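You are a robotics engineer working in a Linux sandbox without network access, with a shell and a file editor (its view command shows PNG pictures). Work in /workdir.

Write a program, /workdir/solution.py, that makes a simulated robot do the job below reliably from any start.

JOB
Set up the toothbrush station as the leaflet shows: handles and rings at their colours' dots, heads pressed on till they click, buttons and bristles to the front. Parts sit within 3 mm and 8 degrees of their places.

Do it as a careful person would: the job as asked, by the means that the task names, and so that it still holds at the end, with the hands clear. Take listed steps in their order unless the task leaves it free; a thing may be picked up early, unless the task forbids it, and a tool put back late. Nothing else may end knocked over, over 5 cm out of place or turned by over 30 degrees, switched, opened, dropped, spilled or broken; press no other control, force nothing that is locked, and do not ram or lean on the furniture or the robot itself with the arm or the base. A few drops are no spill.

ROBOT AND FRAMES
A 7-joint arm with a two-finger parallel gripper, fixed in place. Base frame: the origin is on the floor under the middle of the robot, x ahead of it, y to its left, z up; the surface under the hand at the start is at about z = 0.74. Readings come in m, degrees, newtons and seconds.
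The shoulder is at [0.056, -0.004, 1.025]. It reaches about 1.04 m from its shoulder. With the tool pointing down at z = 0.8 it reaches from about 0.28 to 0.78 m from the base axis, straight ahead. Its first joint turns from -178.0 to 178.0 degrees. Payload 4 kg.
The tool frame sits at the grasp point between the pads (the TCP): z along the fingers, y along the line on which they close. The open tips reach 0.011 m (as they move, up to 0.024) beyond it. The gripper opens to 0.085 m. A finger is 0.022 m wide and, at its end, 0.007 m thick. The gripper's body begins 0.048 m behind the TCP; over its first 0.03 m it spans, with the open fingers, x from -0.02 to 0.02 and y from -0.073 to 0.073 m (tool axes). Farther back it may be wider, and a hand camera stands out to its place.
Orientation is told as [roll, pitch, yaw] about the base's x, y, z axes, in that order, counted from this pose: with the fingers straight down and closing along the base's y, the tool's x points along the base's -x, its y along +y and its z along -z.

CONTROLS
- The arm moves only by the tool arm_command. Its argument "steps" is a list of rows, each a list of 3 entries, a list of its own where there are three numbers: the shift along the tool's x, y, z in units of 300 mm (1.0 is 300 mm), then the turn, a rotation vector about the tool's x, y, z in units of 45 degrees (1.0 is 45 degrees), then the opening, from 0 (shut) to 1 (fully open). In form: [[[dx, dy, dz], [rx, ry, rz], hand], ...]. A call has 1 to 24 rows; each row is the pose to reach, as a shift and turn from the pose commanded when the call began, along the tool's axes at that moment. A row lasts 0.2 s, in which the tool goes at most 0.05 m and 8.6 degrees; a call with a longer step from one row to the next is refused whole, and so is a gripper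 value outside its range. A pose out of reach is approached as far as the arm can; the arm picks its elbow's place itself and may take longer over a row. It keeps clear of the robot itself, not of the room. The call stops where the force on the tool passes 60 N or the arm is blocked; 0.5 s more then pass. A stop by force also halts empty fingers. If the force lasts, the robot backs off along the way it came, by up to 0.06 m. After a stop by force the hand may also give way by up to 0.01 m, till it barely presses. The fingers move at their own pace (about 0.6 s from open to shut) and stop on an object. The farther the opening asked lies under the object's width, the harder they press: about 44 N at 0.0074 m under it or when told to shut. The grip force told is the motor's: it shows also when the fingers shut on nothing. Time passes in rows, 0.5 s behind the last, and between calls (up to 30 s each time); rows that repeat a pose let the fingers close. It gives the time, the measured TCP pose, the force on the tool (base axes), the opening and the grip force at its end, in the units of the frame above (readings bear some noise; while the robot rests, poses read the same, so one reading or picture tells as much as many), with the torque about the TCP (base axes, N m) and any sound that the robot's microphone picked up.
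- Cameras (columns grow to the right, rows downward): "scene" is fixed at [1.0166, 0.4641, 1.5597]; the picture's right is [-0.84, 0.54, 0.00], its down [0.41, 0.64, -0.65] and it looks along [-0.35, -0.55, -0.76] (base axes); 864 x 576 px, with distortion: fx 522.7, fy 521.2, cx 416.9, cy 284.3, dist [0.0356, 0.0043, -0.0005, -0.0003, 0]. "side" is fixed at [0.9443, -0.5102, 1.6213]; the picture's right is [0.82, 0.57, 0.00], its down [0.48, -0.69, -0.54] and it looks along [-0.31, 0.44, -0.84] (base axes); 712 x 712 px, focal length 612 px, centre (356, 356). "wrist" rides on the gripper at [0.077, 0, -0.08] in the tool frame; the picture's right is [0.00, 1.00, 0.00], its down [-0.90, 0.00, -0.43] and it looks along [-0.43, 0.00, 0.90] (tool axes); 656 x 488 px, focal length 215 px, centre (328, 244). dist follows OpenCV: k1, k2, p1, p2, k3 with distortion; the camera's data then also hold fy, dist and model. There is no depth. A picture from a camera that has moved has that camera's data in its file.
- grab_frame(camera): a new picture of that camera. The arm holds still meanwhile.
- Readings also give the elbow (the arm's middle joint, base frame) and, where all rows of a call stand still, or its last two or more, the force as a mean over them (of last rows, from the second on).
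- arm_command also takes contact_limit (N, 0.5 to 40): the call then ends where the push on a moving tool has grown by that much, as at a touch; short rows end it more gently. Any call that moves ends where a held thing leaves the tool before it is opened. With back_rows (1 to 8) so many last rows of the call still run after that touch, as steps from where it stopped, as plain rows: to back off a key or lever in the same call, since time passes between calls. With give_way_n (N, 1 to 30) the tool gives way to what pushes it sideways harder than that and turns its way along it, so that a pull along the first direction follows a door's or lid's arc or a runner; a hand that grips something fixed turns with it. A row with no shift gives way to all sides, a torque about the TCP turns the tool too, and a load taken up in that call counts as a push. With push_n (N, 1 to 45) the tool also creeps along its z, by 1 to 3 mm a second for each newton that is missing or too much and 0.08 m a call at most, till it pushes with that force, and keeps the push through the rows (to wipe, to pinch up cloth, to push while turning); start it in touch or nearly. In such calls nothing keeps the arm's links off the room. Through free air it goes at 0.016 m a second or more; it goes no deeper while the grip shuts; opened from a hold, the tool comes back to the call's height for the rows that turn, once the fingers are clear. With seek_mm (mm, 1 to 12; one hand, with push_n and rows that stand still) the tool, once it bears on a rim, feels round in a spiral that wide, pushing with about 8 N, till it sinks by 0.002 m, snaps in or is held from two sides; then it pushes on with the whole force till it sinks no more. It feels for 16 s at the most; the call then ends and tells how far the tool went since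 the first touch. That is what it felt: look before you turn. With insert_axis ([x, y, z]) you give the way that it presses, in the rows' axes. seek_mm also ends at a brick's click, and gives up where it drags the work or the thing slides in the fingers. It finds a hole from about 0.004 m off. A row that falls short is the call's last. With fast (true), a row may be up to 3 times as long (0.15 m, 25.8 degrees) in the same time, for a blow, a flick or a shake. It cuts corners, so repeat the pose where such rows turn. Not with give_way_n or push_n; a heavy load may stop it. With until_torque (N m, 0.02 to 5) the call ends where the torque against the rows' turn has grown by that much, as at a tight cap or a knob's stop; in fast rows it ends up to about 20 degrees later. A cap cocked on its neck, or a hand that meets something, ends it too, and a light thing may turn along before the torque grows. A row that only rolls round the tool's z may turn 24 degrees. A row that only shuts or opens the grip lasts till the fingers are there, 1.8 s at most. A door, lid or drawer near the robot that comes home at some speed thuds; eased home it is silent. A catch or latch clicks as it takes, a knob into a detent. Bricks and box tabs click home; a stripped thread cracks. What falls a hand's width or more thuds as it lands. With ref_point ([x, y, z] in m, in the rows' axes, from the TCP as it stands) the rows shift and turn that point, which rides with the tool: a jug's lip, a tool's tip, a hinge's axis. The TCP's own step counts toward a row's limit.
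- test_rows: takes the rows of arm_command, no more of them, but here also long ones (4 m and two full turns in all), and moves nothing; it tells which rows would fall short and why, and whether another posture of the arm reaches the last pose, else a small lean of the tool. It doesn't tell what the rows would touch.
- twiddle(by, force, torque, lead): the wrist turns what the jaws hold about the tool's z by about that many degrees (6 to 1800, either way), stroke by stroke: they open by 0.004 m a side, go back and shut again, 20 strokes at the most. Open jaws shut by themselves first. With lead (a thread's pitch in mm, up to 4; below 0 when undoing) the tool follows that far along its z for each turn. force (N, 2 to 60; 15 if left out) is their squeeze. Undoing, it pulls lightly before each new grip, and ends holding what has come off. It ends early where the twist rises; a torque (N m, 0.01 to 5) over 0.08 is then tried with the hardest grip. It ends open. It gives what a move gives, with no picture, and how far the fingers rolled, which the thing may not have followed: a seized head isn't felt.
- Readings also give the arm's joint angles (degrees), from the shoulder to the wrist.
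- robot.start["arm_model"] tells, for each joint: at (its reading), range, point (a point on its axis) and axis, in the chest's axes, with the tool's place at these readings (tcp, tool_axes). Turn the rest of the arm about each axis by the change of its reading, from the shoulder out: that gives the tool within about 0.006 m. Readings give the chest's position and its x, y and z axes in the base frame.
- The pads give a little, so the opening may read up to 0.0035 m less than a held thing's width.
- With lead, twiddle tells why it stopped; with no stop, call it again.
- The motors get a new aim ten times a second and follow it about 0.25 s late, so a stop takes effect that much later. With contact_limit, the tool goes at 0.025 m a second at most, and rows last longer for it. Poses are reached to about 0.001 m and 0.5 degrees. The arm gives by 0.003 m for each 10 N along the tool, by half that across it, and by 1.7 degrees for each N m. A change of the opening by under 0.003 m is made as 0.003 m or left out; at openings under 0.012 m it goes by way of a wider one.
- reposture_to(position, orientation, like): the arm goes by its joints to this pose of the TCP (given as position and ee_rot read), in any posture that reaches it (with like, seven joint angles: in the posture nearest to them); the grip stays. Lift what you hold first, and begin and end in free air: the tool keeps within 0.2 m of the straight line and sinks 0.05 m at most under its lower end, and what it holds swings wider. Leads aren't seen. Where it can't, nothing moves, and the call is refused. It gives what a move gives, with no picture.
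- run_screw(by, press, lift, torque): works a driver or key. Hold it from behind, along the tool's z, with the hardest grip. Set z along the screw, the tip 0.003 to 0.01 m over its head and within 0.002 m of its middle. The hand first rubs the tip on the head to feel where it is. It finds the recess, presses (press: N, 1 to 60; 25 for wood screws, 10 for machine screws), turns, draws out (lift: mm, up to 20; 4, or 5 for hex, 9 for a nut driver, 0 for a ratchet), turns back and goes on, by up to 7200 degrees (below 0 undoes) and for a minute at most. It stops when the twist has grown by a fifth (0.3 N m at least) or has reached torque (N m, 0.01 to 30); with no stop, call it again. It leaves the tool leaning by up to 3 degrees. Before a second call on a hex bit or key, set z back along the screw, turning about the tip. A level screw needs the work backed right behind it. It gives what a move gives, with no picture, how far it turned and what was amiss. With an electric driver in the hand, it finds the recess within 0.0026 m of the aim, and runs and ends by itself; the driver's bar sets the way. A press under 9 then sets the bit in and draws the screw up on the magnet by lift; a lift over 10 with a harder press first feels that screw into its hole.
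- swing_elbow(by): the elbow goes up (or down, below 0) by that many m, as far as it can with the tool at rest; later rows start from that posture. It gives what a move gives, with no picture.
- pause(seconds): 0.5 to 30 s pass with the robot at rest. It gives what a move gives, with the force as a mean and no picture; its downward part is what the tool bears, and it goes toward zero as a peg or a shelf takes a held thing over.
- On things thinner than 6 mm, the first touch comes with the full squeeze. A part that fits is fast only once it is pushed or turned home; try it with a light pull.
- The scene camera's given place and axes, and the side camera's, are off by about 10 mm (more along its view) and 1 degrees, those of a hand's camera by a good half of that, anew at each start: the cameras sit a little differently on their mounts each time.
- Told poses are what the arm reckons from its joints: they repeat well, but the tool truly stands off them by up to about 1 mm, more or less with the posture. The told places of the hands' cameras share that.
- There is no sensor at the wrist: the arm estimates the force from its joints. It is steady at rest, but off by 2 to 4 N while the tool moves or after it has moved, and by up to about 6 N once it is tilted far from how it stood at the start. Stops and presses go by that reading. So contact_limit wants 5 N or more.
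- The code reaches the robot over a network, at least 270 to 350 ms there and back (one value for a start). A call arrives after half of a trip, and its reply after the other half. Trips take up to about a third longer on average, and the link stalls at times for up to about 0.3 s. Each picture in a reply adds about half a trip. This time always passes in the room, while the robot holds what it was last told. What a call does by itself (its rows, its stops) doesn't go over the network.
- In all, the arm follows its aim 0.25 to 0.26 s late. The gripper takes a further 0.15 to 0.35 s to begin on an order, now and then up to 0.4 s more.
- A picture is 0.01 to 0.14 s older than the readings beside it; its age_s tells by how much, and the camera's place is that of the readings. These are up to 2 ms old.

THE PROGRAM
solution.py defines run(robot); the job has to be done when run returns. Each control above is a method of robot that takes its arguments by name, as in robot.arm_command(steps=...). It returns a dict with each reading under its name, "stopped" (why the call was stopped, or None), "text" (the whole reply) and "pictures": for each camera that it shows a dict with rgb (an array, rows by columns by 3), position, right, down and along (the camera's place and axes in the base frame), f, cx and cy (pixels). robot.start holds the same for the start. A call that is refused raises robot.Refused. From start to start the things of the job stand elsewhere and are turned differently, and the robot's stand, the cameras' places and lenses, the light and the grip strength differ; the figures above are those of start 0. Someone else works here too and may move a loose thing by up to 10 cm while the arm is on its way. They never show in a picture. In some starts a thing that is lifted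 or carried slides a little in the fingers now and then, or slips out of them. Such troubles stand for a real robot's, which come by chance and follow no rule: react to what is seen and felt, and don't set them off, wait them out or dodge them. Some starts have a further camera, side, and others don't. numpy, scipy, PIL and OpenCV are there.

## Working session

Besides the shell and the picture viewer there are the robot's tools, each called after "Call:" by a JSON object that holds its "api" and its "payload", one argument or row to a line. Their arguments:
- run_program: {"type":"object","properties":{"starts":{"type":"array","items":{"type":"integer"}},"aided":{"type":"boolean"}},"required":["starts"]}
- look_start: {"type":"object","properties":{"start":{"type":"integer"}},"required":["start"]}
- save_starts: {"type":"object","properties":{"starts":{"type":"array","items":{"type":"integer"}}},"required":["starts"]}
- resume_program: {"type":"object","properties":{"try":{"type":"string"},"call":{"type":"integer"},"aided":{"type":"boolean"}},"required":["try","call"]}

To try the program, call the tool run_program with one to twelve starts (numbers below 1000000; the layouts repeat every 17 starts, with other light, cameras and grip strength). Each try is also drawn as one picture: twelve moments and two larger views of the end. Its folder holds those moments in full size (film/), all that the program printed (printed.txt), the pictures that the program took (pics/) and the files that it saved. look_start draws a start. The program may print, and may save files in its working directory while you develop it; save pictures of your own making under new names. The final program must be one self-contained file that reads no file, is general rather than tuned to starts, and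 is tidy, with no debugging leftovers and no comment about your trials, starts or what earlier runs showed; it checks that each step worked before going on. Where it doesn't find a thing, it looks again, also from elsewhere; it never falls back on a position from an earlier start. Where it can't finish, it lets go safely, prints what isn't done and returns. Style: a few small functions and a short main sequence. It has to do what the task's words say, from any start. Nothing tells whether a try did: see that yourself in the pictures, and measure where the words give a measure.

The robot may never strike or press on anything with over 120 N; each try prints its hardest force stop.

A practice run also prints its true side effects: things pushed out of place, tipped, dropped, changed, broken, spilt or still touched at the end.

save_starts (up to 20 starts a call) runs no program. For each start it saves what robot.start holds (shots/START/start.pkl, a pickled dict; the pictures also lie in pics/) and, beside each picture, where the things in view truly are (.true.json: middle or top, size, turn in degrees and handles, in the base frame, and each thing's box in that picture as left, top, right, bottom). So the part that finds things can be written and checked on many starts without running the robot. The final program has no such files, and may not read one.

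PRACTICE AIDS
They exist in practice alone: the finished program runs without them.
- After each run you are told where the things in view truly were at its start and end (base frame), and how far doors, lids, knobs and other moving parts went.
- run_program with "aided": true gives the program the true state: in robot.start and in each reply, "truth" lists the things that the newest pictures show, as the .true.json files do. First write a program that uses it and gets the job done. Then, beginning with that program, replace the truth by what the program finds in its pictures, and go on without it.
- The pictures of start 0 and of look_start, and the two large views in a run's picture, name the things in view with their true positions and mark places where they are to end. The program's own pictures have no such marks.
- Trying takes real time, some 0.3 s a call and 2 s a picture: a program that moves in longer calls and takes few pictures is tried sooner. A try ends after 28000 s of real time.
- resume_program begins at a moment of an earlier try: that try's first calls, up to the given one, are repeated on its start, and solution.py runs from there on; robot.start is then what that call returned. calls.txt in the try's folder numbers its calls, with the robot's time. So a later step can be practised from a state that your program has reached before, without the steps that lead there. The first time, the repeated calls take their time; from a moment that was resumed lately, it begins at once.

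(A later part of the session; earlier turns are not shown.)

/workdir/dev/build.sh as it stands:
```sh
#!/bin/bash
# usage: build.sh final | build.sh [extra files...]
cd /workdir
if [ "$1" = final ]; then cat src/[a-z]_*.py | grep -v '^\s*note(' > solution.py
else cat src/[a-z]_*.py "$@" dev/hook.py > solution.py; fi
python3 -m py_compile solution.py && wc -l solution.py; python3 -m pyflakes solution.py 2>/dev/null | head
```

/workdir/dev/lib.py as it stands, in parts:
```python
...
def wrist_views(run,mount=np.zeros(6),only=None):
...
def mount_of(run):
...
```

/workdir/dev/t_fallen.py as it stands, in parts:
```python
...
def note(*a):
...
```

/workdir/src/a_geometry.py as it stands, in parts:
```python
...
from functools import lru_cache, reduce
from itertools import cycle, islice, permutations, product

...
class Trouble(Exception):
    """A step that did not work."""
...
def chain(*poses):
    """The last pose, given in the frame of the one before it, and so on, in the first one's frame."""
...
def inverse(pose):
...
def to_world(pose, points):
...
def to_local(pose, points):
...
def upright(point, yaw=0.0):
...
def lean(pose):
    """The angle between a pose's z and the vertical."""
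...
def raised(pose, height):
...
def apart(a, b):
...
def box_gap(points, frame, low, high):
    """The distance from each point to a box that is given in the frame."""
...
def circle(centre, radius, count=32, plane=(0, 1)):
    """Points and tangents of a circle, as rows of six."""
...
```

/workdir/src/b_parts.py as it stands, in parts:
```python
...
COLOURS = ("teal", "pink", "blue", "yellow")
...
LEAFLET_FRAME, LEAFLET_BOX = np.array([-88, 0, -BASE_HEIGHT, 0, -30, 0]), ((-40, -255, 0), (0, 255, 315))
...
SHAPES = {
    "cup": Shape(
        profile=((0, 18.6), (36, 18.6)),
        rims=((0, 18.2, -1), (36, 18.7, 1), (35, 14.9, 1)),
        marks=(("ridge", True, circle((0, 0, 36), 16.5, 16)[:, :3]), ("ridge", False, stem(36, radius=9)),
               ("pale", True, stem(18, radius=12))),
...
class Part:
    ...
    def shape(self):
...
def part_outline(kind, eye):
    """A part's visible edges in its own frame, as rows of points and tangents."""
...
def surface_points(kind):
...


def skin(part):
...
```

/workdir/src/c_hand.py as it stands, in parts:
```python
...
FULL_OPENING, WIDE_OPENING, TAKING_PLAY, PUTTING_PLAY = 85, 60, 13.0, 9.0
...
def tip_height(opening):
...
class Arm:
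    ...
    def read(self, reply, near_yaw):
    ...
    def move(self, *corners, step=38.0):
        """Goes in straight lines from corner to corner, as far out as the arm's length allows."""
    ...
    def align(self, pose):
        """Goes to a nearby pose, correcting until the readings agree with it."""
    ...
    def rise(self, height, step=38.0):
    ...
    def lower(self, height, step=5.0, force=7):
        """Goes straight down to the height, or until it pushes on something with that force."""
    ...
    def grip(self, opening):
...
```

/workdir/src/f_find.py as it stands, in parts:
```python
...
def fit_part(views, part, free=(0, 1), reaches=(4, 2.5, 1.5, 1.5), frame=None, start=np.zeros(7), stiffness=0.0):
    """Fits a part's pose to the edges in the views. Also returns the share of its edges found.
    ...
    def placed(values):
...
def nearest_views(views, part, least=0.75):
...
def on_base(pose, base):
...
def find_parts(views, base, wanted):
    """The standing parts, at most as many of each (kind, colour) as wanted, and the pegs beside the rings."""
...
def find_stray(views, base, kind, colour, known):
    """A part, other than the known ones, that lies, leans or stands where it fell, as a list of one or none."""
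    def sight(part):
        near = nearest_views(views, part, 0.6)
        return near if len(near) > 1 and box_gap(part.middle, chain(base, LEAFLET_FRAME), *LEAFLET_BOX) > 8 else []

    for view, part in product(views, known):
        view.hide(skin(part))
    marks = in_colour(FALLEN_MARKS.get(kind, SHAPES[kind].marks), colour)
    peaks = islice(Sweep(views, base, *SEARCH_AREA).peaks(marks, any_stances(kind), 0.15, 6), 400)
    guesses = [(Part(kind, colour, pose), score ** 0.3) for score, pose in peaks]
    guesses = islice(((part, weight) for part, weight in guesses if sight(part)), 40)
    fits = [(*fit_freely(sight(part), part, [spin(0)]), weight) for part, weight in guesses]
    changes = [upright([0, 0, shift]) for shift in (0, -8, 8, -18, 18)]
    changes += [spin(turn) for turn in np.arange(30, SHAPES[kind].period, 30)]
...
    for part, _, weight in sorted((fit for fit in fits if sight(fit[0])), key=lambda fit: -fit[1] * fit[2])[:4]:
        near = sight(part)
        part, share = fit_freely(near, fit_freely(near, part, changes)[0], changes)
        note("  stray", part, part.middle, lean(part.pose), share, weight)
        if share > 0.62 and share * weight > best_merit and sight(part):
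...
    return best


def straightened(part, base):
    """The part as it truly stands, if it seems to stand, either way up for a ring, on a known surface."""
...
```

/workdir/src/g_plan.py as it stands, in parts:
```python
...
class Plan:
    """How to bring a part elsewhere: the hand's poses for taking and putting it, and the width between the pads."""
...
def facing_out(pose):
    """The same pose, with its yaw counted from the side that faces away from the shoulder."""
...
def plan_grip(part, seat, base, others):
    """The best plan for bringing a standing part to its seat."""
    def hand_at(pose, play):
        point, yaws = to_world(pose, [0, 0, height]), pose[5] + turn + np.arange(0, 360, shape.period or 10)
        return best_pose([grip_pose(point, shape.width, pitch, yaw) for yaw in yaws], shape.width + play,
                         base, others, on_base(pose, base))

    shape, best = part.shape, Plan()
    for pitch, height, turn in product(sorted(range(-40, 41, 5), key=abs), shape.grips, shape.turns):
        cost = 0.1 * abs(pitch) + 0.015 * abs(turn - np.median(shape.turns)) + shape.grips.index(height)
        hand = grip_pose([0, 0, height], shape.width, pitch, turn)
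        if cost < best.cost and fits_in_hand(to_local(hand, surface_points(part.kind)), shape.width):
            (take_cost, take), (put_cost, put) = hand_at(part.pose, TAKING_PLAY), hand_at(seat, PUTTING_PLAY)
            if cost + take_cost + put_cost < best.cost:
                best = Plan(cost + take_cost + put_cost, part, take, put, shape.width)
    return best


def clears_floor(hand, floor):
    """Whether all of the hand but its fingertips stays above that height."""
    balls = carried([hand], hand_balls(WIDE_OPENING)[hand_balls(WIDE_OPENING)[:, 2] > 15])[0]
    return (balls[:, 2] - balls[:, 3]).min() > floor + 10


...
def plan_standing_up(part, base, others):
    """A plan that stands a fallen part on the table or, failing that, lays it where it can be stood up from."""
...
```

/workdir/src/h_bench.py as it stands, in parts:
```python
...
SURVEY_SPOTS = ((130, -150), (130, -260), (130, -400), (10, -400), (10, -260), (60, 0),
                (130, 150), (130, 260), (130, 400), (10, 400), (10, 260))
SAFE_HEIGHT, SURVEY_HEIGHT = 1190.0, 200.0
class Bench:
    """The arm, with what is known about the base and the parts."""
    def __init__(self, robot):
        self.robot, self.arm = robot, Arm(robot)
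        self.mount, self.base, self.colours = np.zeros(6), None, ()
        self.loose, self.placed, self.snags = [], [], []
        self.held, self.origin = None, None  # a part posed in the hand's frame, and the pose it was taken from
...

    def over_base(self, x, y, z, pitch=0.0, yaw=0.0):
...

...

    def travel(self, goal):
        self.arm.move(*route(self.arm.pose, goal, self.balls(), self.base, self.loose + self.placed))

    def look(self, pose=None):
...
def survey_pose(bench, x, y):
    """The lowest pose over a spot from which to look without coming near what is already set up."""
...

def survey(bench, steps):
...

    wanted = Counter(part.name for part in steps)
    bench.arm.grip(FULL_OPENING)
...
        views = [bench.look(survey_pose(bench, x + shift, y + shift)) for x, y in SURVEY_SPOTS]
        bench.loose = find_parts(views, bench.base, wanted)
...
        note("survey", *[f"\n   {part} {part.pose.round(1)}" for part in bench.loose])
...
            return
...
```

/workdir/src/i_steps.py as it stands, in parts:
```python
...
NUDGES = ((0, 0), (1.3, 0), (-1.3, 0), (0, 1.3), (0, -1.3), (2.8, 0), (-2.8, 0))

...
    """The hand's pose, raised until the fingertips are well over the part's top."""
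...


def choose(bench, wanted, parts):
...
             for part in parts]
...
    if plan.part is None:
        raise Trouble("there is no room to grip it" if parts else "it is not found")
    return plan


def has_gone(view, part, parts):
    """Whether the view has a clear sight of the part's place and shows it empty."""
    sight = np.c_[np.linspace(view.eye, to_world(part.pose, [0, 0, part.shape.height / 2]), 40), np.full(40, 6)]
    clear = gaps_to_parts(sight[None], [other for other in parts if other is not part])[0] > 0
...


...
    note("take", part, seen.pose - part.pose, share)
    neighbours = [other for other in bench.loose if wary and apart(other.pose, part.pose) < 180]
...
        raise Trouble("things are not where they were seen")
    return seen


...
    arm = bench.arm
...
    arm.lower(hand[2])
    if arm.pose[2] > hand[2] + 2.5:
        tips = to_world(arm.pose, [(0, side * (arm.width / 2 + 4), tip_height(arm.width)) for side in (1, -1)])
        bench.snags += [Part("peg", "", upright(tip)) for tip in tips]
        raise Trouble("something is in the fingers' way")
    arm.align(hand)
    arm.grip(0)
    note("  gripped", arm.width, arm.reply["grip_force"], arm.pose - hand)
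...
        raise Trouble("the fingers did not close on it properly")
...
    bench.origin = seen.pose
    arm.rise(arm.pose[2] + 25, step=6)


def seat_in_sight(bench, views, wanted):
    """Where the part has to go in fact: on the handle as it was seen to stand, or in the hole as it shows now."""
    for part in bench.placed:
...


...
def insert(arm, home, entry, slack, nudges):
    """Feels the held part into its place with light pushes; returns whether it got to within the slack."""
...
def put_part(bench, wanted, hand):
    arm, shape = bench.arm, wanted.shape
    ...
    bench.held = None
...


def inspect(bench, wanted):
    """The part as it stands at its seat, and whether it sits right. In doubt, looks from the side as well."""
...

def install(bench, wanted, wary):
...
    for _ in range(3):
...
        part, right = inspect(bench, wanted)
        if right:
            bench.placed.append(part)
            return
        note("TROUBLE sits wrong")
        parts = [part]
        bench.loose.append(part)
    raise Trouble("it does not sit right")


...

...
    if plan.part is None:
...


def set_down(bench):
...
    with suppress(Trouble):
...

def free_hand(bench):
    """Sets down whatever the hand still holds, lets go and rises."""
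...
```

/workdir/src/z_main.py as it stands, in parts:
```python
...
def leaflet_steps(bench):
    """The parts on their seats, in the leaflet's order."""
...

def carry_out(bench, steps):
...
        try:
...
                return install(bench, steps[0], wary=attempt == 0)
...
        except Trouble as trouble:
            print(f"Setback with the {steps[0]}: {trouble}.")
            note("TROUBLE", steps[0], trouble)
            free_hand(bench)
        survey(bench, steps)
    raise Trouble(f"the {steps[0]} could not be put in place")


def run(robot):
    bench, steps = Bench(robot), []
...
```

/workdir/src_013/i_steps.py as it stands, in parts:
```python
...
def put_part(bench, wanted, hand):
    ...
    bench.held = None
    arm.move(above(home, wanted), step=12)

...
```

```bash
cd /workdir
python3 - <<'E'
def sub(f,a,b):
    s=open(f).read(); assert s.count(a)==1,(f,a,s.count(a)); open(f,'w').write(s.replace(a,b))
sub('src/g_plan.py','.min() > floor + 3','.min() > floor + 10')
sub('src/g_plan.py','0.015 * abs(turn) * (len(shape.turns) > 1)','0.015 * abs(turn - np.median(shape.turns))')
sub('src/b_parts.py','''    return np.vstack([part_outline(kind, eye)[:, :3] for eye in circle((0, 0, 200), 300, 5)[:, :3]])
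''','''    outlines = [part_outline(kind, eye)[:, :3] for eye in circle((0, 0, 200), 300, 5)[:, :3]]
    return np.vstack(outlines + [[0, 0, SHAPES[kind].height]])
''')
sub('src/a_geometry.py','import islice,','import cycle, islice,')
sub('src/h_bench.py','''        self.held, self.origin = None, None  # a part posed in the hand's frame, and the pose it was taken from
''','''        self.held, self.origin = None, None  # a part posed in the hand's frame, and the pose it was taken from
        self.survey_shifts = cycle((0, 30, -30))
''')
sub('src/h_bench.py','''    def travel(self, goal):''','''    def around(self, part):
        return [other for other in self.loose + self.placed + self.snags if other is not part]

    def travel(self, goal):''')
s=open('src/h_bench.py').read()
i=s.index('def survey(')
s=s[:i]+'''def survey(bench, steps):
    """Finds the steps' parts. While one is missing, looks again from elsewhere, also for parts that have fallen."""
    def missing():
        return wanted - Counter(part.name for part in bench.loose)

    wanted = Counter(part.name for part in steps)
    bench.arm.grip(FULL_OPENING)
    for again in range(3):
        shift = next(bench.survey_shifts)
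        views = [bench.look(survey_pose(bench, x + shift, y + shift)) for x, y in SURVEY_SPOTS]
        bench.loose = find_parts(views, bench.base, wanted)
        for kind, colour in missing().elements() if again else ():
            bench.loose += find_stray(views, bench.base, kind, colour, bench.loose + bench.placed)
        note("survey", *[f"\\n   {part} {part.pose.round(1)}" for part in bench.loose])
        if not missing():
            return
        note("TROUBLE missing", missing())
    if steps[0].name in missing() and bench.origin is not None:
        bench.loose.append(replace(steps[0]))  # it may have slipped home; the next look and grip will tell


'''
open('src/h_bench.py','w').write(s)
sub('src/f_find.py','''that lies, leans or stands where it fell; or None."""''','''that lies, leans or stands where it fell, as a list of one or none."""''')
sub('src/f_find.py','''    best, best_merit = None, 0.0
''','''    best, best_merit = [], 0.0
''')
sub('src/f_find.py','''            best, best_merit = part, share * weight
    return None if best is None else straightened(best, base)
''','''            best, best_merit = [straightened(part, base)], share * weight
    return best
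''')
s=open('src/i_steps.py').read()
i,j=s.index('def above'),s.index('def has_gone')
s=s[:i]+'''def above(hand, part, width):
    """The hand's pose, raised until the fingertips are well over the part's top."""
    return raised(hand, skin(part)[:, 2].max() + 25 - to_world(hand, [0, 0, tip_height(width)])[2])


def choose(bench, wanted, parts):
    """The plan for that one of the parts which is easiest to bring to the seat."""
    under = [part for part in bench.placed if apart(part.seat, wanted.seat) < 5]
    plans = [plan_grip(part, wanted.seat, bench.base, [other for other in bench.around(part) if other not in under])
             for part in parts]
    plan = min(plans, key=lambda plan: plan.cost, default=Plan())
    note("plan", wanted, plan.cost, plan.take, plan.put)
    if plan.part is None:
        raise Trouble("there is no room to grip it" if parts else "it is not found")
    return plan


'''+s[j:]
i,j=s.index('def take_part'),s.index('def seat_in_sight')
s=s[:i]+'''def look_before_taking(bench, plan, wary):
    """The part as it shows from over it. If wary, also makes sure that its neighbours are in their places."""
    part = plan.part
    view = bench.look(above(plan.take, part, plan.width))
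    seen, share = fit_part([view], part, (0, 1, 6) if part.stands else (0, 1))
    note("take", part, seen.pose - part.pose, share)
    neighbours = [other for other in bench.loose if wary and apart(other.pose, part.pose) < 180]
    if share < 0.42 or any(has_gone(view, other, bench.loose) for other in neighbours):
        raise Trouble("things are not where they were seen")
    return seen


def take_part(bench, plan, wary):
    """Grips the plan's part where it is seen now, and lifts it."""
    arm = bench.arm
    arm.opening = plan.width + TAKING_PLAY
    seen = look_before_taking(bench, plan, wary)
    hand = facing_out(chain(seen.pose, inverse(plan.part.pose), plan.take))
    arm.align(raised(above(hand, seen, plan.width), -20))
    arm.lower(hand[2])
    if arm.pose[2] > hand[2] + 2.5:
        tips = to_world(arm.pose, [(0, side * (arm.width / 2 + 4), tip_height(arm.width)) for side in (1, -1)])
        bench.snags += [Part("peg", "", upright(tip)) for tip in tips]
        raise Trouble("something is in the fingers' way")
    arm.align(hand)
    arm.grip(0)
    note("  gripped", arm.width, arm.reply["grip_force"], arm.pose - hand)
    if abs(arm.width - plan.width) > (3 if seen.stands else 5):
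        raise Trouble("the fingers did not close on it properly")
    bench.loose.remove(plan.part)
    bench.held = replace(seen, pose=chain(inverse(arm.pose), seen.pose) * [1, 0, 1, 1, 1, 1])
    bench.origin = seen.pose
    arm.rise(arm.pose[2] + 25, step=6)


'''+s[j:]
s=s.replace('arm.move(above(home, wanted), step=12)','arm.move(above(home, wanted, shape.width), step=12)')
i=s.index('def install')
s=s[:i]+'''def install(bench, wanted, wary):
    """Brings a part to its seat, and sets it again if it does not sit right. One that is on the base goes first."""
    parts = [part for part in bench.loose if part.name == wanted.name]
    parts = [part for part in parts if on_base(part.pose, bench.base)] or parts
    for _ in range(3):
        plan = choose(bench, wanted, parts)
        take_part(bench, plan, wary)
        put_part(bench, wanted, plan.put)
        part, right = inspect(bench, wanted)
        if right:
            bench.placed.append(part)
            return
        note("TROUBLE sits wrong")
        parts = [part]
        bench.loose.append(part)
    raise Trouble("it does not sit right")


# ---------------------------------------------------------------- after a mishap

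def stand_up(bench, part):
    """Picks up a fallen part and sets it on the table in front of the base, upright if the arm can."""
    arm, plan = bench.arm, plan_standing_up(part, bench.base, bench.around(part))
    note("RECOVER", part, part.middle, lean(part.pose), plan.cost, plan.take, plan.put)
    if plan.part is None:
        raise Trouble(f"there is no room to pick up the fallen {part}")
    take_part(bench, plan, wary=False)
    bench.travel(raised(plan.put, 60))
    arm.move(raised(plan.put, 12), step=12)
    arm.lower(plan.put[2] - 8, 2.0, 5)
    note("  stood", arm.pose - plan.put, arm.reply["force"], arm.width)
    standing, bench.held = replace(part, pose=chain(arm.pose, bench.held.pose)), None
    arm.grip(WIDE_OPENING)
    arm.move(above(arm.pose, standing, WIDE_OPENING), step=12)
    bench.loose.append(standing)


def set_down(bench):
    """Puts the held part back where it was taken from or, failing that, on whatever is below it."""
    hand = facing_out(chain(bench.origin, inverse(bench.held.pose)))
    with suppress(Trouble):
        bench.travel(raised(hand, 30))
        if insert(bench.arm, hand, 20, 3, NUDGES + NUDGES[:1]):
            return
    with suppress(Trouble):
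        bench.arm.lower(hand[2] - 10)


'''+s[s.index('def free_hand'):]
open('src/i_steps.py','w').write(s)
s=open('src/z_main.py').read()
i,j=s.index('def carry_out'),s.index('def run(')
s=s[:i]+'''def carry_out(bench, steps):
    """Does the first of the steps. After a mishap, looks everything over, stands up what fell and starts anew."""
    for attempt in range(8):
        fallen = [part for part in bench.loose if not part.stands]
        try:
            if not fallen:
                return install(bench, steps[0], wary=attempt == 0)
            stand_up(bench, fallen[attempt % len(fallen)])
        except Trouble as trouble:
            print(f"Setback with the {steps[0]}: {trouble}.")
            note("TROUBLE", steps[0], trouble)
            free_hand(bench)
        survey(bench, steps)
    raise Trouble(f"the {steps[0]} could not be put in place")


'''+s[j:]
open('src/z_main.py','w').write(s)
E
cd dev; cat t_plan.py; sed -i 's/p=find_stray(views,base,k,c,known)/p=(find_stray(views,base,k,c,known)+[None])[0]/' t_fallen.py
cat > t_false.py <<'E'
from t_fallen import *
for run,idx,n in [a.split(':') for a in sys.argv[1:]]:
    run='/workdir/runs/'+run; mount,base=mount_of(run)
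    class B: pass
    b=B(); b.base=base; b.colours=['teal','pink','blue','yellow']; steps=leaflet_steps(b); n=int(n)
    views=[v for v in wrist_views(run,mount,only=range(int(idx),int(idx)+11)) if v]
    known=steps[:n]+find_parts(views,base,Counter(p.name for p in steps[n:]))
    for k,c in [('cup',''),('head',''),('timer',''),('tube',''),('ring','teal'),('ring','pink'),('ring','blue'),('ring','yellow'),('handle','yellow'),('handle','blue')]:
        r=find_stray(views,base,k,c,known)
        if r: print(run[-8:],'FALSE',r[0],to_local(base,r[0].middle).round(),round(lean(r[0].pose)),flush=True)
    print(run[-8:],len(known),'done')
E
(V=1 python3 t_false.py 012_start8:80:15 > /tmp/a.txt 2>&1 & V=1 python3 t_false.py 013_start102:21:0 > /tmp/b.txt 2>&1; wait); cat /tmp/a.txt /tmp/b.txt | awk '/stray/{if($(NF-1)>0.55)print;next}{print}' | tr -s ' '
```

```text
from lib import *
import time
for f in sys.argv[1:]:
    base,ps=pickle.load(open(f'layout{f}.pkl','rb')); loose=[Part(*p) for p in ps]; placed=[]; t=time.time(); out=[]
    steps=[(k,c if k in('handle','ring') else '',chain(base,upright([0,y,h-22]))) for k,h in (('cup',0),('handle',4),('ring',139),('head',147)) for y,c in zip(SLOTS,COLOURS)]+[(k,'',chain(base,upright([x,y,-22]))) for k,(x,y,r) in FRONT_HOLES.items()]
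    for k,c,seat in steps:
        plans=[(plan_grip(p,seat,base,[q for q in loose+placed if q is not p and not(q in placed and apart(q.pose,seat)<5)]),p) for p in loose if (p.kind,p.colour)==(k,c)]
        (cost,take,put),p=min(plans,key=lambda x:x[0][0])
        loose.remove(p)
        if take is None: out.append(f'{k} NONE'); continue
        g1=clearances(carried([take],hand_balls(round(p.shape.width+TAKING_PLAY))),base,loose+placed)[0]; g2=clearances(carried([put],hand_balls(round(p.shape.width+PUTTING_PLAY))),base,[q for q in placed if apart(q.pose,seat)>5],True)[0]
        if k=='head' or cost>3: out.append(f'{k[:2]} c{cost:.1f} p{take[4]:.0f} z{take[2]:.0f} y{take[5]:.0f}>{put[5]:.0f} g{g1:.0f}/{g2:.0f}')
        placed.append(replace(p,pose=seat))
    print(f,round(time.time()-t,1),' | '.join(out))
 stray cup [ 478.68 -110.77 772.5 ] 132.28 0.59 0.79
 stray head [486.45 -97.55 758.07] 126.53 0.57 0.83
 stray head [ 491.23 -230.34 769.49] 134.5 0.57 0.81
 stray blue ring [610.06 -6.5 773.96] 111.75 0.92 0.73
 stray yellow ring [605.56 52.44 760.45] 110.93 0.56 0.71
2_start8 18 done
 stray head [ 502.81 -186.79 772.03] 126.07 0.61 0.85
 stray head [ 506.14 -191.54 778.18] 139.71 0.62 0.83
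 stray head [ 500.14 -184.78 763.48] 139.75 0.61 0.83
 stray head [ 508.48 -174.51 773.85] 42.8 0.58 0.84
start102 FALSE head [ -88. -161. 11.] 140
 stray pink ring [439.93 3.46 782.32] 105.5 0.59 0.62
 stray pink ring [436.19 48.54 776. ] 96.41 0.59 0.64
 stray pink ring [441.18 21.67 753.85] 87.96 0.57 0.62
start102 21 done
```

```bash
cd /workdir && python3 - <<'E'
def sub(f,a,b):
    s=open(f).read(); assert s.count(a)==1,(f,a,s.count(a)); open(f,'w').write(s.replace(a,b))
sub('src/f_find.py','''        near = nearest_views(views, part, 0.6)
        return near if len(near) > 1 and box_gap(part.middle, chain(base, LEAFLET_FRAME), *LEAFLET_BOX) > 8 else []
''','''        """The views that show a part well; none if it could be a picture on the leaflet."""
        off_leaflet = box_gap(skin(part), chain(base, LEAFLET_FRAME), *LEAFLET_BOX).min() > 2
        near = nearest_views(views, part, 0.6) if off_leaflet else []
        return near if len(near) > 1 else []
''')
sub('dev/t_plan.py','''        (cost,take,put),p=min(plans,key=lambda x:x[0][0])
''','''        pl,p=min(plans,key=lambda x:x[0].cost); cost,take,put=pl.cost,pl.take,pl.put
''')
sub('dev/t_plan.py',"if k=='head' or cost>3:","if cost>5:")
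E
cd dev; ls layout*.pkl | wc -l; (python3 t_plan.py 0 1 2 3 4 5 6 7 8 > /tmp/a.txt 2>&1 & python3 t_plan.py 9 10 11 12 13 14 15 16 > /tmp/b.txt 2>&1; wait); cat /tmp/a.txt /tmp/b.txt | cut -c1-200; grep -h "plan " ../runs/013*/log.txt | sed 's/^c[0-9]* p[0-9]* plan //' | awk '{for(i=1;i<=NF;i++) if($i ~ /^[0-9.]+$/){ if($i>5) print $1,$2,$3; break}}' | sort | tr '\n' ';' | cut -c1-600
```

```text
7
0 4.1 
Traceback (most recent call last):
  File "/workdir/dev/t_plan.py", line 4, in <module>
    base,ps=pickle.load(open(f'layout{f}.pkl','rb')); loose=[Part(*p) for p in ps]; placed=[]; t=time.time(); out=[]
                        ~~~~^^^^^^^^^^^^^^^^^^^^^^^
FileNotFoundError: [Errno 2] No such file or directory: 'layout1.pkl'
9 3.4 
Traceback (most recent call last):
  File "/workdir/dev/t_plan.py", line 4, in <module>
    base,ps=pickle.load(open(f'layout{f}.pkl','rb')); loose=[Part(*p) for p in ps]; placed=[]; t=time.time(); out=[]
                        ~~~~^^^^^^^^^^^^^^^^^^^^^^^
FileNotFoundError: [Errno 2] No such file or directory: 'layout10.pkl'
cup 5.84 [641.6;
```

```bash
cd /workdir/dev && cat > mk_layouts.py <<'E'
from lib import *
import re
for run in sorted(glob.glob('/workdir/runs/01[0-3]_*')):
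    s=int(run.split('start')[1])%17
    if not os.path.exists(run+'/log.txt'): continue
    mount,base=mount_of(run); L=open(run+'/log.txt').read().split(' survey')[1].split('\nc')[0].strip().split('\n'); ps=[]
    for l in L:
        w=l.split('[')[0].split(); ps.append((w[-1],w[0] if len(w)>1 else '',np.array(re.search(r'\[(.*)\]',l).group(1).split(),float)))
    if sum(p[0]!='peg' for p in ps)==18: pickle.dump((base,ps),open(f'layout{s}.pkl','wb'))
E
python3 mk_layouts.py; ls layout*.pkl | wc -l; sed -i "s/if cost>5:/if cost>3:/" t_plan.py; (python3 t_plan.py 0 1 2 3 4 5 6 7 8 > /tmp/a.txt 2>&1 & python3 t_plan.py 9 10 11 12 13 14 15 16 > /tmp/b.txt 2>&1; wait); cat /tmp/a.txt /tmp/b.txt | cut -c1-200
```

```text
17
0 4.4 
1 2.9 
2 4.0 
3 3.6 
4 2.7 
5 3.1 
6 3.4 
7 6.0 cu c5.8 p-5 z796 y-30>40 g2/8
8 5.4 cu c3.4 p0 z794 y-30>40 g3/8
9 3.4 
10 3.9 
11 5.5 
12 4.5 he c3.5 p-5 z821 y-44>-45 g5/22
13 4.5 
14 3.8 
15 5.5 cu c3.3 p0 z794 y-10>40 g4/8
16 3.7 
```

```bash
cd /workdir && head -1 runs/013_start106/log.txt; sed -n 200,204p runs/013_start106/calls.txt | cut -c1-100; cat > dev/m_106.py <<'E'
def run(robot):
    bench = Bench(robot)
    bench.base, bench.mount, bench.colours = np.array(BASE), np.array(MOUNT), list(COLOURS)
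    steps = leaflet_steps(bench); bench.placed, steps = steps[:5], steps[5:]
    bench.arm.opening = 0; bench.origin = np.zeros(6)
    free_hand(bench); survey(bench, steps)
    carry_out(bench, steps)
    bench.arm.rise(SAFE_HEIGHT)
E
python3 - <<'E'
import sys; sys.path.insert(0,'/workdir/dev')
from lib import *
m,b=mount_of('/workdir/runs/013_start106')
open('/workdir/dev/m_106.py','a').write(f'BASE, MOUNT = {b.tolist()}, {m.tolist()}\n')
E
dev/build.sh dev/m_106.py
```

```text
c25 p9 base [543.2 69.9 767.9 0.0 0.0 -0.0] [-3.3 3.5 -4.1 0.0 0.5 -0.2] 0.99 ['teal', 'pink', 'blue', 'yellow']
200 337.2 s arm_command
201 339.3 s arm_command
202 341.0 s pause
203 342.4 s arm_command
204 343.7 s arm_command
1437 solution.py
```

Call:
{"api": "resume_program", "payload": {
  "try": "013_start106",
  "call": 201
}}

```text
start 106: the program ran to its end; ended at 1146 s after 367 calls; force stops 0; side effects: none; picture: runs/016_start106/film.png
truly, at the start (base frame, m): drip cup middle [0.642, -0.31, 0.766], turned 91.0 degrees; teal brush handle middle [0.514, -0.185, 0.829], turned 91.0 degrees; teal marker ring middle [0.655, 0.323, 0.752], turned 90.0 degrees; drip cup middle [0.576, -0.298, 0.766], turned 109.0 degrees; pink brush handle middle [0.517, -0.313, 0.829], turned 91.0 degrees; pink marker ring middle [0.655, 0.451, 0.752], turned 90.0 degrees; drip cup middle [0.639, -0.182, 0.766], turned 91.0 degrees; blue brush handle middle [0.513, -0.121, 0.829], turned 91.0 degrees; blue marker ring middle [0.655, 0.259, 0.752], turned 90.0 degrees; drip cup middle [0.571, -0.118, 0.766], turned 121.0 degrees; yellow brush handle middle [0.516, -0.249, 0.829], turned 91.0 degrees; yellow marker ring middle [0.655, 0.387, 0.752], turned 90.0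 degrees; mint toothpaste tube middle [0.53, 0.307, 0.811], turned -39.0 degrees; sand timer middle [0.47, 0.324, 0.79], turned 108.0 degrees; brush head middle [0.577, 0.259, 0.784], turned 90.0 degrees; brush head middle [0.577, 0.323, 0.784], turned 90.0 degrees
truly, at the end (base frame, m): drip cup middle [0.543, 0.042, 0.764], turned 170.0 degrees; teal brush handle middle [0.543, -0.014, 0.831], turned 90.0 degrees; teal marker ring middle [0.655, 0.323, 0.752], turned 90.0 degrees; drip cup middle [0.543, -0.014, 0.764], turned 139.0 degrees; pink brush handle middle [0.543, 0.041, 0.831], turned 90.0 degrees; pink marker ring middle [0.655, 0.451, 0.752], turned 90.0 degrees; drip cup middle [0.544, 0.098, 0.764], turned 161.0 degrees; blue brush handle middle [0.513, -0.121, 0.829], turned 91.0 degrees; blue marker ring middle [0.655, 0.259, 0.752], turned 90.0 degrees; drip cup middle [0.543, 0.154, 0.764], turned -160.0 degrees; yellow brush handle middle [0.515, -0.249, 0.829], turned 91.0 degrees; yellow marker ring middle [0.655, 0.387, 0.752], turned 90.0 degrees; mint toothpaste tube middle [0.53, 0.307, 0.811], turned -39.0 degrees; sand timer middle [0.47, 0.324, 0.79], turned 108.0 degrees; brush head middle [0.577, 0.259, 0.784], turned 90.0 degrees; brush head middle [0.577, 0.323, 0.784], turned 90.0 degrees
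Setback with the pink handle: the fingers are empty.
```

```bash
cd /workdir; wc -l src/*.py; cat dev/build.sh; ls runs | tail -20
```

```text
  118 src/a_geometry.py
  183 src/b_parts.py
  163 src/c_hand.py
  199 src/d_view.py
   58 src/e_base.py
  167 src/f_find.py
  155 src/g_plan.py
  102 src/h_bench.py
  206 src/i_steps.py
   42 src/z_main.py
 1393 total
#!/bin/bash
# usage: build.sh final | build.sh [extra files...]
cd /workdir
if [ "$1" = final ]; then cat src/[a-z]_*.py | grep -v '^\s*note(' > solution.py
else cat src/[a-z]_*.py "$@" dev/hook.py > solution.py; fi
python3 -m py_compile solution.py && wc -l solution.py; python3 -m pyflakes solution.py 2>/dev/null | head
013_start100
013_start101
013_start102
013_start103
013_start104
013_start105
013_start106
013_start107
013_start108
013_start109
013_start110
013_start111
014_start0
014_start12
014_start4
014_start7
015_start0
015_start4
015_start7
016_start106
```

```bash
cd /workdir; ls runs/016_start106; cat runs/016_start106/printed.txt; cut -c1-220 runs/016_start106/log.txt | head -150
```

```text
calls.txt
film
film.png
log.pkl
log.txt
pics
printed.txt
solution.py
Setback with the pink handle: the fingers are empty.
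c0 p0     HEARD thud
c0 p0     STOPPED stopped in row 7: the held thing left the tool; the commanded pose is now the measured one
c31 p11 survey 
   blue handle [ 513.3 -120.8  747.9    0.     0.   361.2] 
   yellow handle [ 515.7 -248.8  747.9    0.     0.     1.4] 
   teal ring [654.9 322.9 747.9   0.    0.    0. ] 
   pink ring [654.9 450.7 747.9   0.    0.    0. ] 
   blue ring [654.8 259.1 747.9   0.    0.    0. ] 
   yellow ring [654.9 386.8 747.9   0.    0.    0. ] 
   head [575.2 258.9 747.9   0.    0.  359.9] 
   head [575.1 386.8 747.9   0.    0.  359.3] 
   head [575.1 323.  747.9   0.    0.  359.9] 
   head [575.1 450.6 747.9   0.    0.  359.9] 
   timer [469.3 323.4 747.9   0.    0.    0. ] 
   tube [530.1 306.9 747.9   0.    0.   51.1] 
   peg [653.7 316.2 747.9   0.    0.    0. ]
c31 p11 TROUBLE missing Counter({('handle', 'pink'): 1})
c57 p22   stray pink handle [601.3 -163.8 764.8] 85.13 0.66 0.95
c57 p22   stray pink handle [577.7 -157.7 763.9] 89.33 0.67 0.93
c57 p22   stray pink handle [577.7 -157.7 763.9] 89.29 0.68 0.99
c57 p22   stray pink handle [601.3 -163.8 764.8] 85.14 0.65 0.91
c57 p22 survey 
   blue handle [ 513.2 -121.   747.9    0.     0.   360.7] 
   yellow handle [ 515.9 -249.   747.9    0.     0.   360.8] 
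   teal ring [655.  322.7 747.9   0.    0.    0. ] 
   pink ring [655.  450.6 747.9   0.    0.    0. ] 
   blue ring [655.1 258.8 747.9   0.    0.    0. ] 
   yellow ring [655.  386.8 747.9   0.    0.    0. ] 
   head [575.3 258.8 747.9   0.    0.  359.4] 
   head [575.2 386.8 747.9   0.    0.  360. ] 
   head [575.3 322.8 747.9   0.    0.  359.3] 
   head [575.3 450.7 747.9   0.    0.  360. ] 
   timer [469.4 323.3 747.9   0.    0.    0. ] 
   tube [530.2 306.8 747.9   0.    0.   51.1] 
   peg [650.6 253.1 747.9   0.    0.    0. ] 
   peg [654.4 315.9 747.9   0.    0.    0. ] 
   pink handle [ 656.2 -177.4  762.9  -89.3   -8.1  795.8]
c57 p22 RECOVER pink handle [577.7 -157.7 763.9] 89.29 0.60 [583.5 -159.1 778.9 0.0 0.0 -14.1] [701.2 145.2 770.2 0.0 0.3 60.0]
c60 p23 take pink handle [0.6 0.1 0.0 0.0 0.0 0.0] 0.69
c72 p23   gripped 27.50 44.10 [0.1 -0.4 0.4 0.2 0.1 -0.2]
c78 p23   stood [-0.1 -0.4 1.3 -0.2 -0.1 -0.2] [0.1 -0.1 0.5] 27.50
c109 p34 survey 
   blue handle [ 513.  -121.2  747.9    0.     0.   361.3] 
   yellow handle [ 515.8 -249.1  747.9    0.     0.     1.8] 
   teal ring [654.9 323.2 747.9   0.    0.    0. ] 
   pink ring [654.9 450.9 747.9   0.    0.    0. ] 
   blue ring [655.  259.1 747.9   0.    0.    0. ] 
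   yellow ring [654.9 386.9 747.9   0.    0.    0. ] 
   head [575.1 386.9 747.9   0.    0.  360.5] 
   head [575.4 259.3 747.9   0.    0.  359.3] 
   head [575.2 450.8 747.9   0.    0.    0.6] 
   head [575.1 323.1 747.9   0.    0.  360.4] 
   timer [469.6 323.7 747.9   0.    0.    0. ] 
   tube [530.2 307.1 747.9   0.    0.   50.9] 
   peg [649.1 255.4 747.9   0.    0.    0. ]
c109 p34 TROUBLE missing Counter({('handle', 'pink'): 1})
c134 p45   stray pink handle [716.6 189.4 752.5] 91.17 0.83 0.96
c134 p45   stray pink handle [716.6 189.3 752.5] 91.17 0.83 0.83
c134 p45   stray pink handle [716.6 189.3 752.5] 91.18 0.83 1.00
c134 p45   stray pink handle [702.7 164.6 754.9] 84.34 0.60 0.88
c134 p45 survey 
   blue handle [ 513.1 -120.9  747.9    0.     0.     0.9] 
   yellow handle [ 515.6 -248.6  747.9    0.     0.   361. ] 
   teal ring [655.  323.2 747.9   0.    0.    0. ] 
   pink ring [655.  450.7 747.9   0.    0.    0. ] 
   blue ring [655.  258.9 747.9   0.    0.    0. ] 
   yellow ring [654.9 386.9 747.9   0.    0.    0. ] 
   head [575.3 259.1 747.9   0.    0.  359.2] 
   head [575.3 387.  747.9   0.    0.  359.6] 
   head [575.3 323.1 747.9   0.    0.  358.4] 
   head [575.3 450.8 747.9   0.    0.  360.5] 
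   timer [469.6 323.4 747.9   0.    0.    0. ] 
   tube [530.3 307.1 747.9   0.    0.   50.9] 
   peg [644.2 314.  747.9   0.    0.    0. ] 
   pink handle [677.2 118.5 754.2  91.2   6.4 151.1]
c134 p45 RECOVER pink handle [716.6 189.3 752.5] 91.18 1.38 [713.7 184.1 767.6 0.0 0.0 60.9] [694.9 -5.8 770.3 0.0 -2.2 60.0]
c137 p46 take pink handle [0.5 -0.3 0.0 0.0 -0.0 0.0] 0.74
c144 p46   gripped 26.50 43.20 [-0.0 0.9 -0.4 0.1 -0.2 0.4]
c149 p46   stood [-0.1 -0.5 -1.5 -0.0 0.5 -0.3] [0.6 1.0 -0.2] 25.80
c178 p57 survey 
   blue handle [ 512.9 -121.   747.9    0.     0.   361.1] 
   yellow handle [ 515.8 -249.1  747.9    0.     0.   360.7] 
   teal ring [654.8 323.  747.9   0.    0.    0. ] 
   pink ring [654.7 450.8 747.9   0.    0.    0. ] 
   blue ring [654.9 259.1 747.9   0.    0.    0. ] 
   yellow ring [654.7 386.9 747.9   0.    0.    0. ] 
   head [575.1 259.1 747.9   0.    0.    0.7] 
   head [575.1 322.9 747.9   0.    0.  359.3] 
   head [575.1 386.7 747.9   0.    0.  360. ] 
   head [575.  450.7 747.9   0.    0.  359.9] 
   timer [469.2 323.4 747.9   0.    0.    0. ] 
   tube [530.1 307.  747.9   0.    0.   51. ] 
   peg [649.5 254.2 747.9   0.    0.    0. ] 
   peg [654.7 316.  747.9   0.    0.    0. ] 
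   peg [666.5 444.3 739.9   0.    0.    0. ]
c178 p57 TROUBLE missing Counter({('handle', 'pink'): 1})
c205 p68   stray pink handle [695.7 -1.0 752.2] 91.30 0.82 0.92
c205 p68   stray pink handle [677.6 -33.5 753.1] 87.17 0.55 0.99
c205 p68   stray pink handle [695.7 -1.0 752.2] 91.29 0.82 0.99
c205 p68   stray pink handle [677.6 -33.3 753.1] 87.42 0.56 0.96
c205 p68 survey 
   blue handle [ 513.1 -120.7  747.9    0.     0.     1.2] 
   yellow handle [ 515.9 -248.9  747.9    0.     0.     2.4] 
   teal ring [654.8 323.  747.9   0.    0.    0. ] 
   pink ring [654.7 450.7 747.9   0.    0.    0. ] 
   blue ring [654.8 259.  747.9   0.    0.    0. ] 
   yellow ring [654.7 386.9 747.9   0.    0.    0. ] 
   head [575.2 259.1 747.9   0.    0.  359. ] 
   head [575.  387.  747.9   0.    0.  360.1] 
   head [575.  450.8 747.9   0.    0.   -0.5] 
   head [575.  323.  747.9   0.    0.  360.1] 
   timer [469.4 323.5 747.9   0.    0.    0. ] 
   tube [530.  306.9 747.9   0.    0.   51. ] 
   peg [649.5 318.8 747.9   0.    0.    0. ] 
   pink handle [656.3 -71.8 754.   91.7  42.5 152.1]
c205 p68 RECOVER pink handle [695.7 -1.0 752.2] 91.29 4.74 [693.4 -5.1 769.4 0.0 15.0 60.9] [695.2 16.7 815.9 0.0 -76.3 -80.0]
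c208 p69 take pink handle [0.2 -0.3 0.0 0.0 0.0 0.0] 0.79
c215 p69   gripped 26.50 43.50 [-0.0 -0.1 0.1 0.1 -0.0 -0.3]
c217 p69     HEARD thud
c217 p69     STOPPED stopped in row 4: the held thing left the tool; the commanded pose is now the measured one
c217 p69 TROUBLE pink handle the fingers are empty
c247 p80 survey 
   blue handle [ 513.1 -120.9  747.9    0.     0.     1.1] 
   yellow handle [ 515.6 -248.9  747.9    0.     0.     0.8] 
   teal ring [655.1 322.8 747.9   0.    0.    0. ] 
   pink ring [655.  450.5 747.9   0.    0.    0. ] 
   blue ring [655.1 258.6 747.9   0.    0.    0. ] 
   yellow ring [655.1 386.6 747.9   0.    0.    0. ] 
   head [575.3 386.6 747.9   0.    0.  360.3] 
   head [575.5 258.9 747.9   0.    0.  359.5] 
   head [575.3 322.8 747.9   0.    0.  359.8] 
   head [575.3 450.4 747.9   0.    0.  359.8] 
   timer [469.5 323.2 747.9   0.    0.    0. ] 
   tube [530.3 306.7 747.9   0.    0.   51.2] 
   peg [649.7 254.3 747.9   0.    0.    0. ] 
   peg [654.7 315.8 747.9   0.    0.    0. ]
c247 p80 TROUBLE missing Counter({('handle', 'pink'): 1})
c271 p91   stray pink handle [696.3 5.6 752.0] 91.35 0.83 0.97
c271 p91   stray pink handle [696.3 5.6 751.9] 91.46 0.84 0.88
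c271 p91   stray pink handle [685.3 -19.8 754.5] 83.51 0.62 0.99
c271 p91   stray pink handle [696.3 5.6 751.9] 91.44 0.83 0.85
c271 p91 survey 
   blue handle [ 513.1 -120.9  747.9    0.     0.   361.4] 
   yellow handle [ 515.9 -248.8  747.9    0.     0.     0.7] 
   teal ring [654.9 322.8 747.9   0.    0.    0. ] 
   pink ring [654.9 450.8 747.9   0.    0.    0. ] 
   blue ring [654.9 259.1 747.9   0.    0.    0. ] 
   yellow ring [654.9 386.9 747.9   0.    0.    0. ] 
   head [575.2 259.  747.9   0.    0.  359.6] 
   head [575.2 323.  747.9   0.    0.  360.1] 
```

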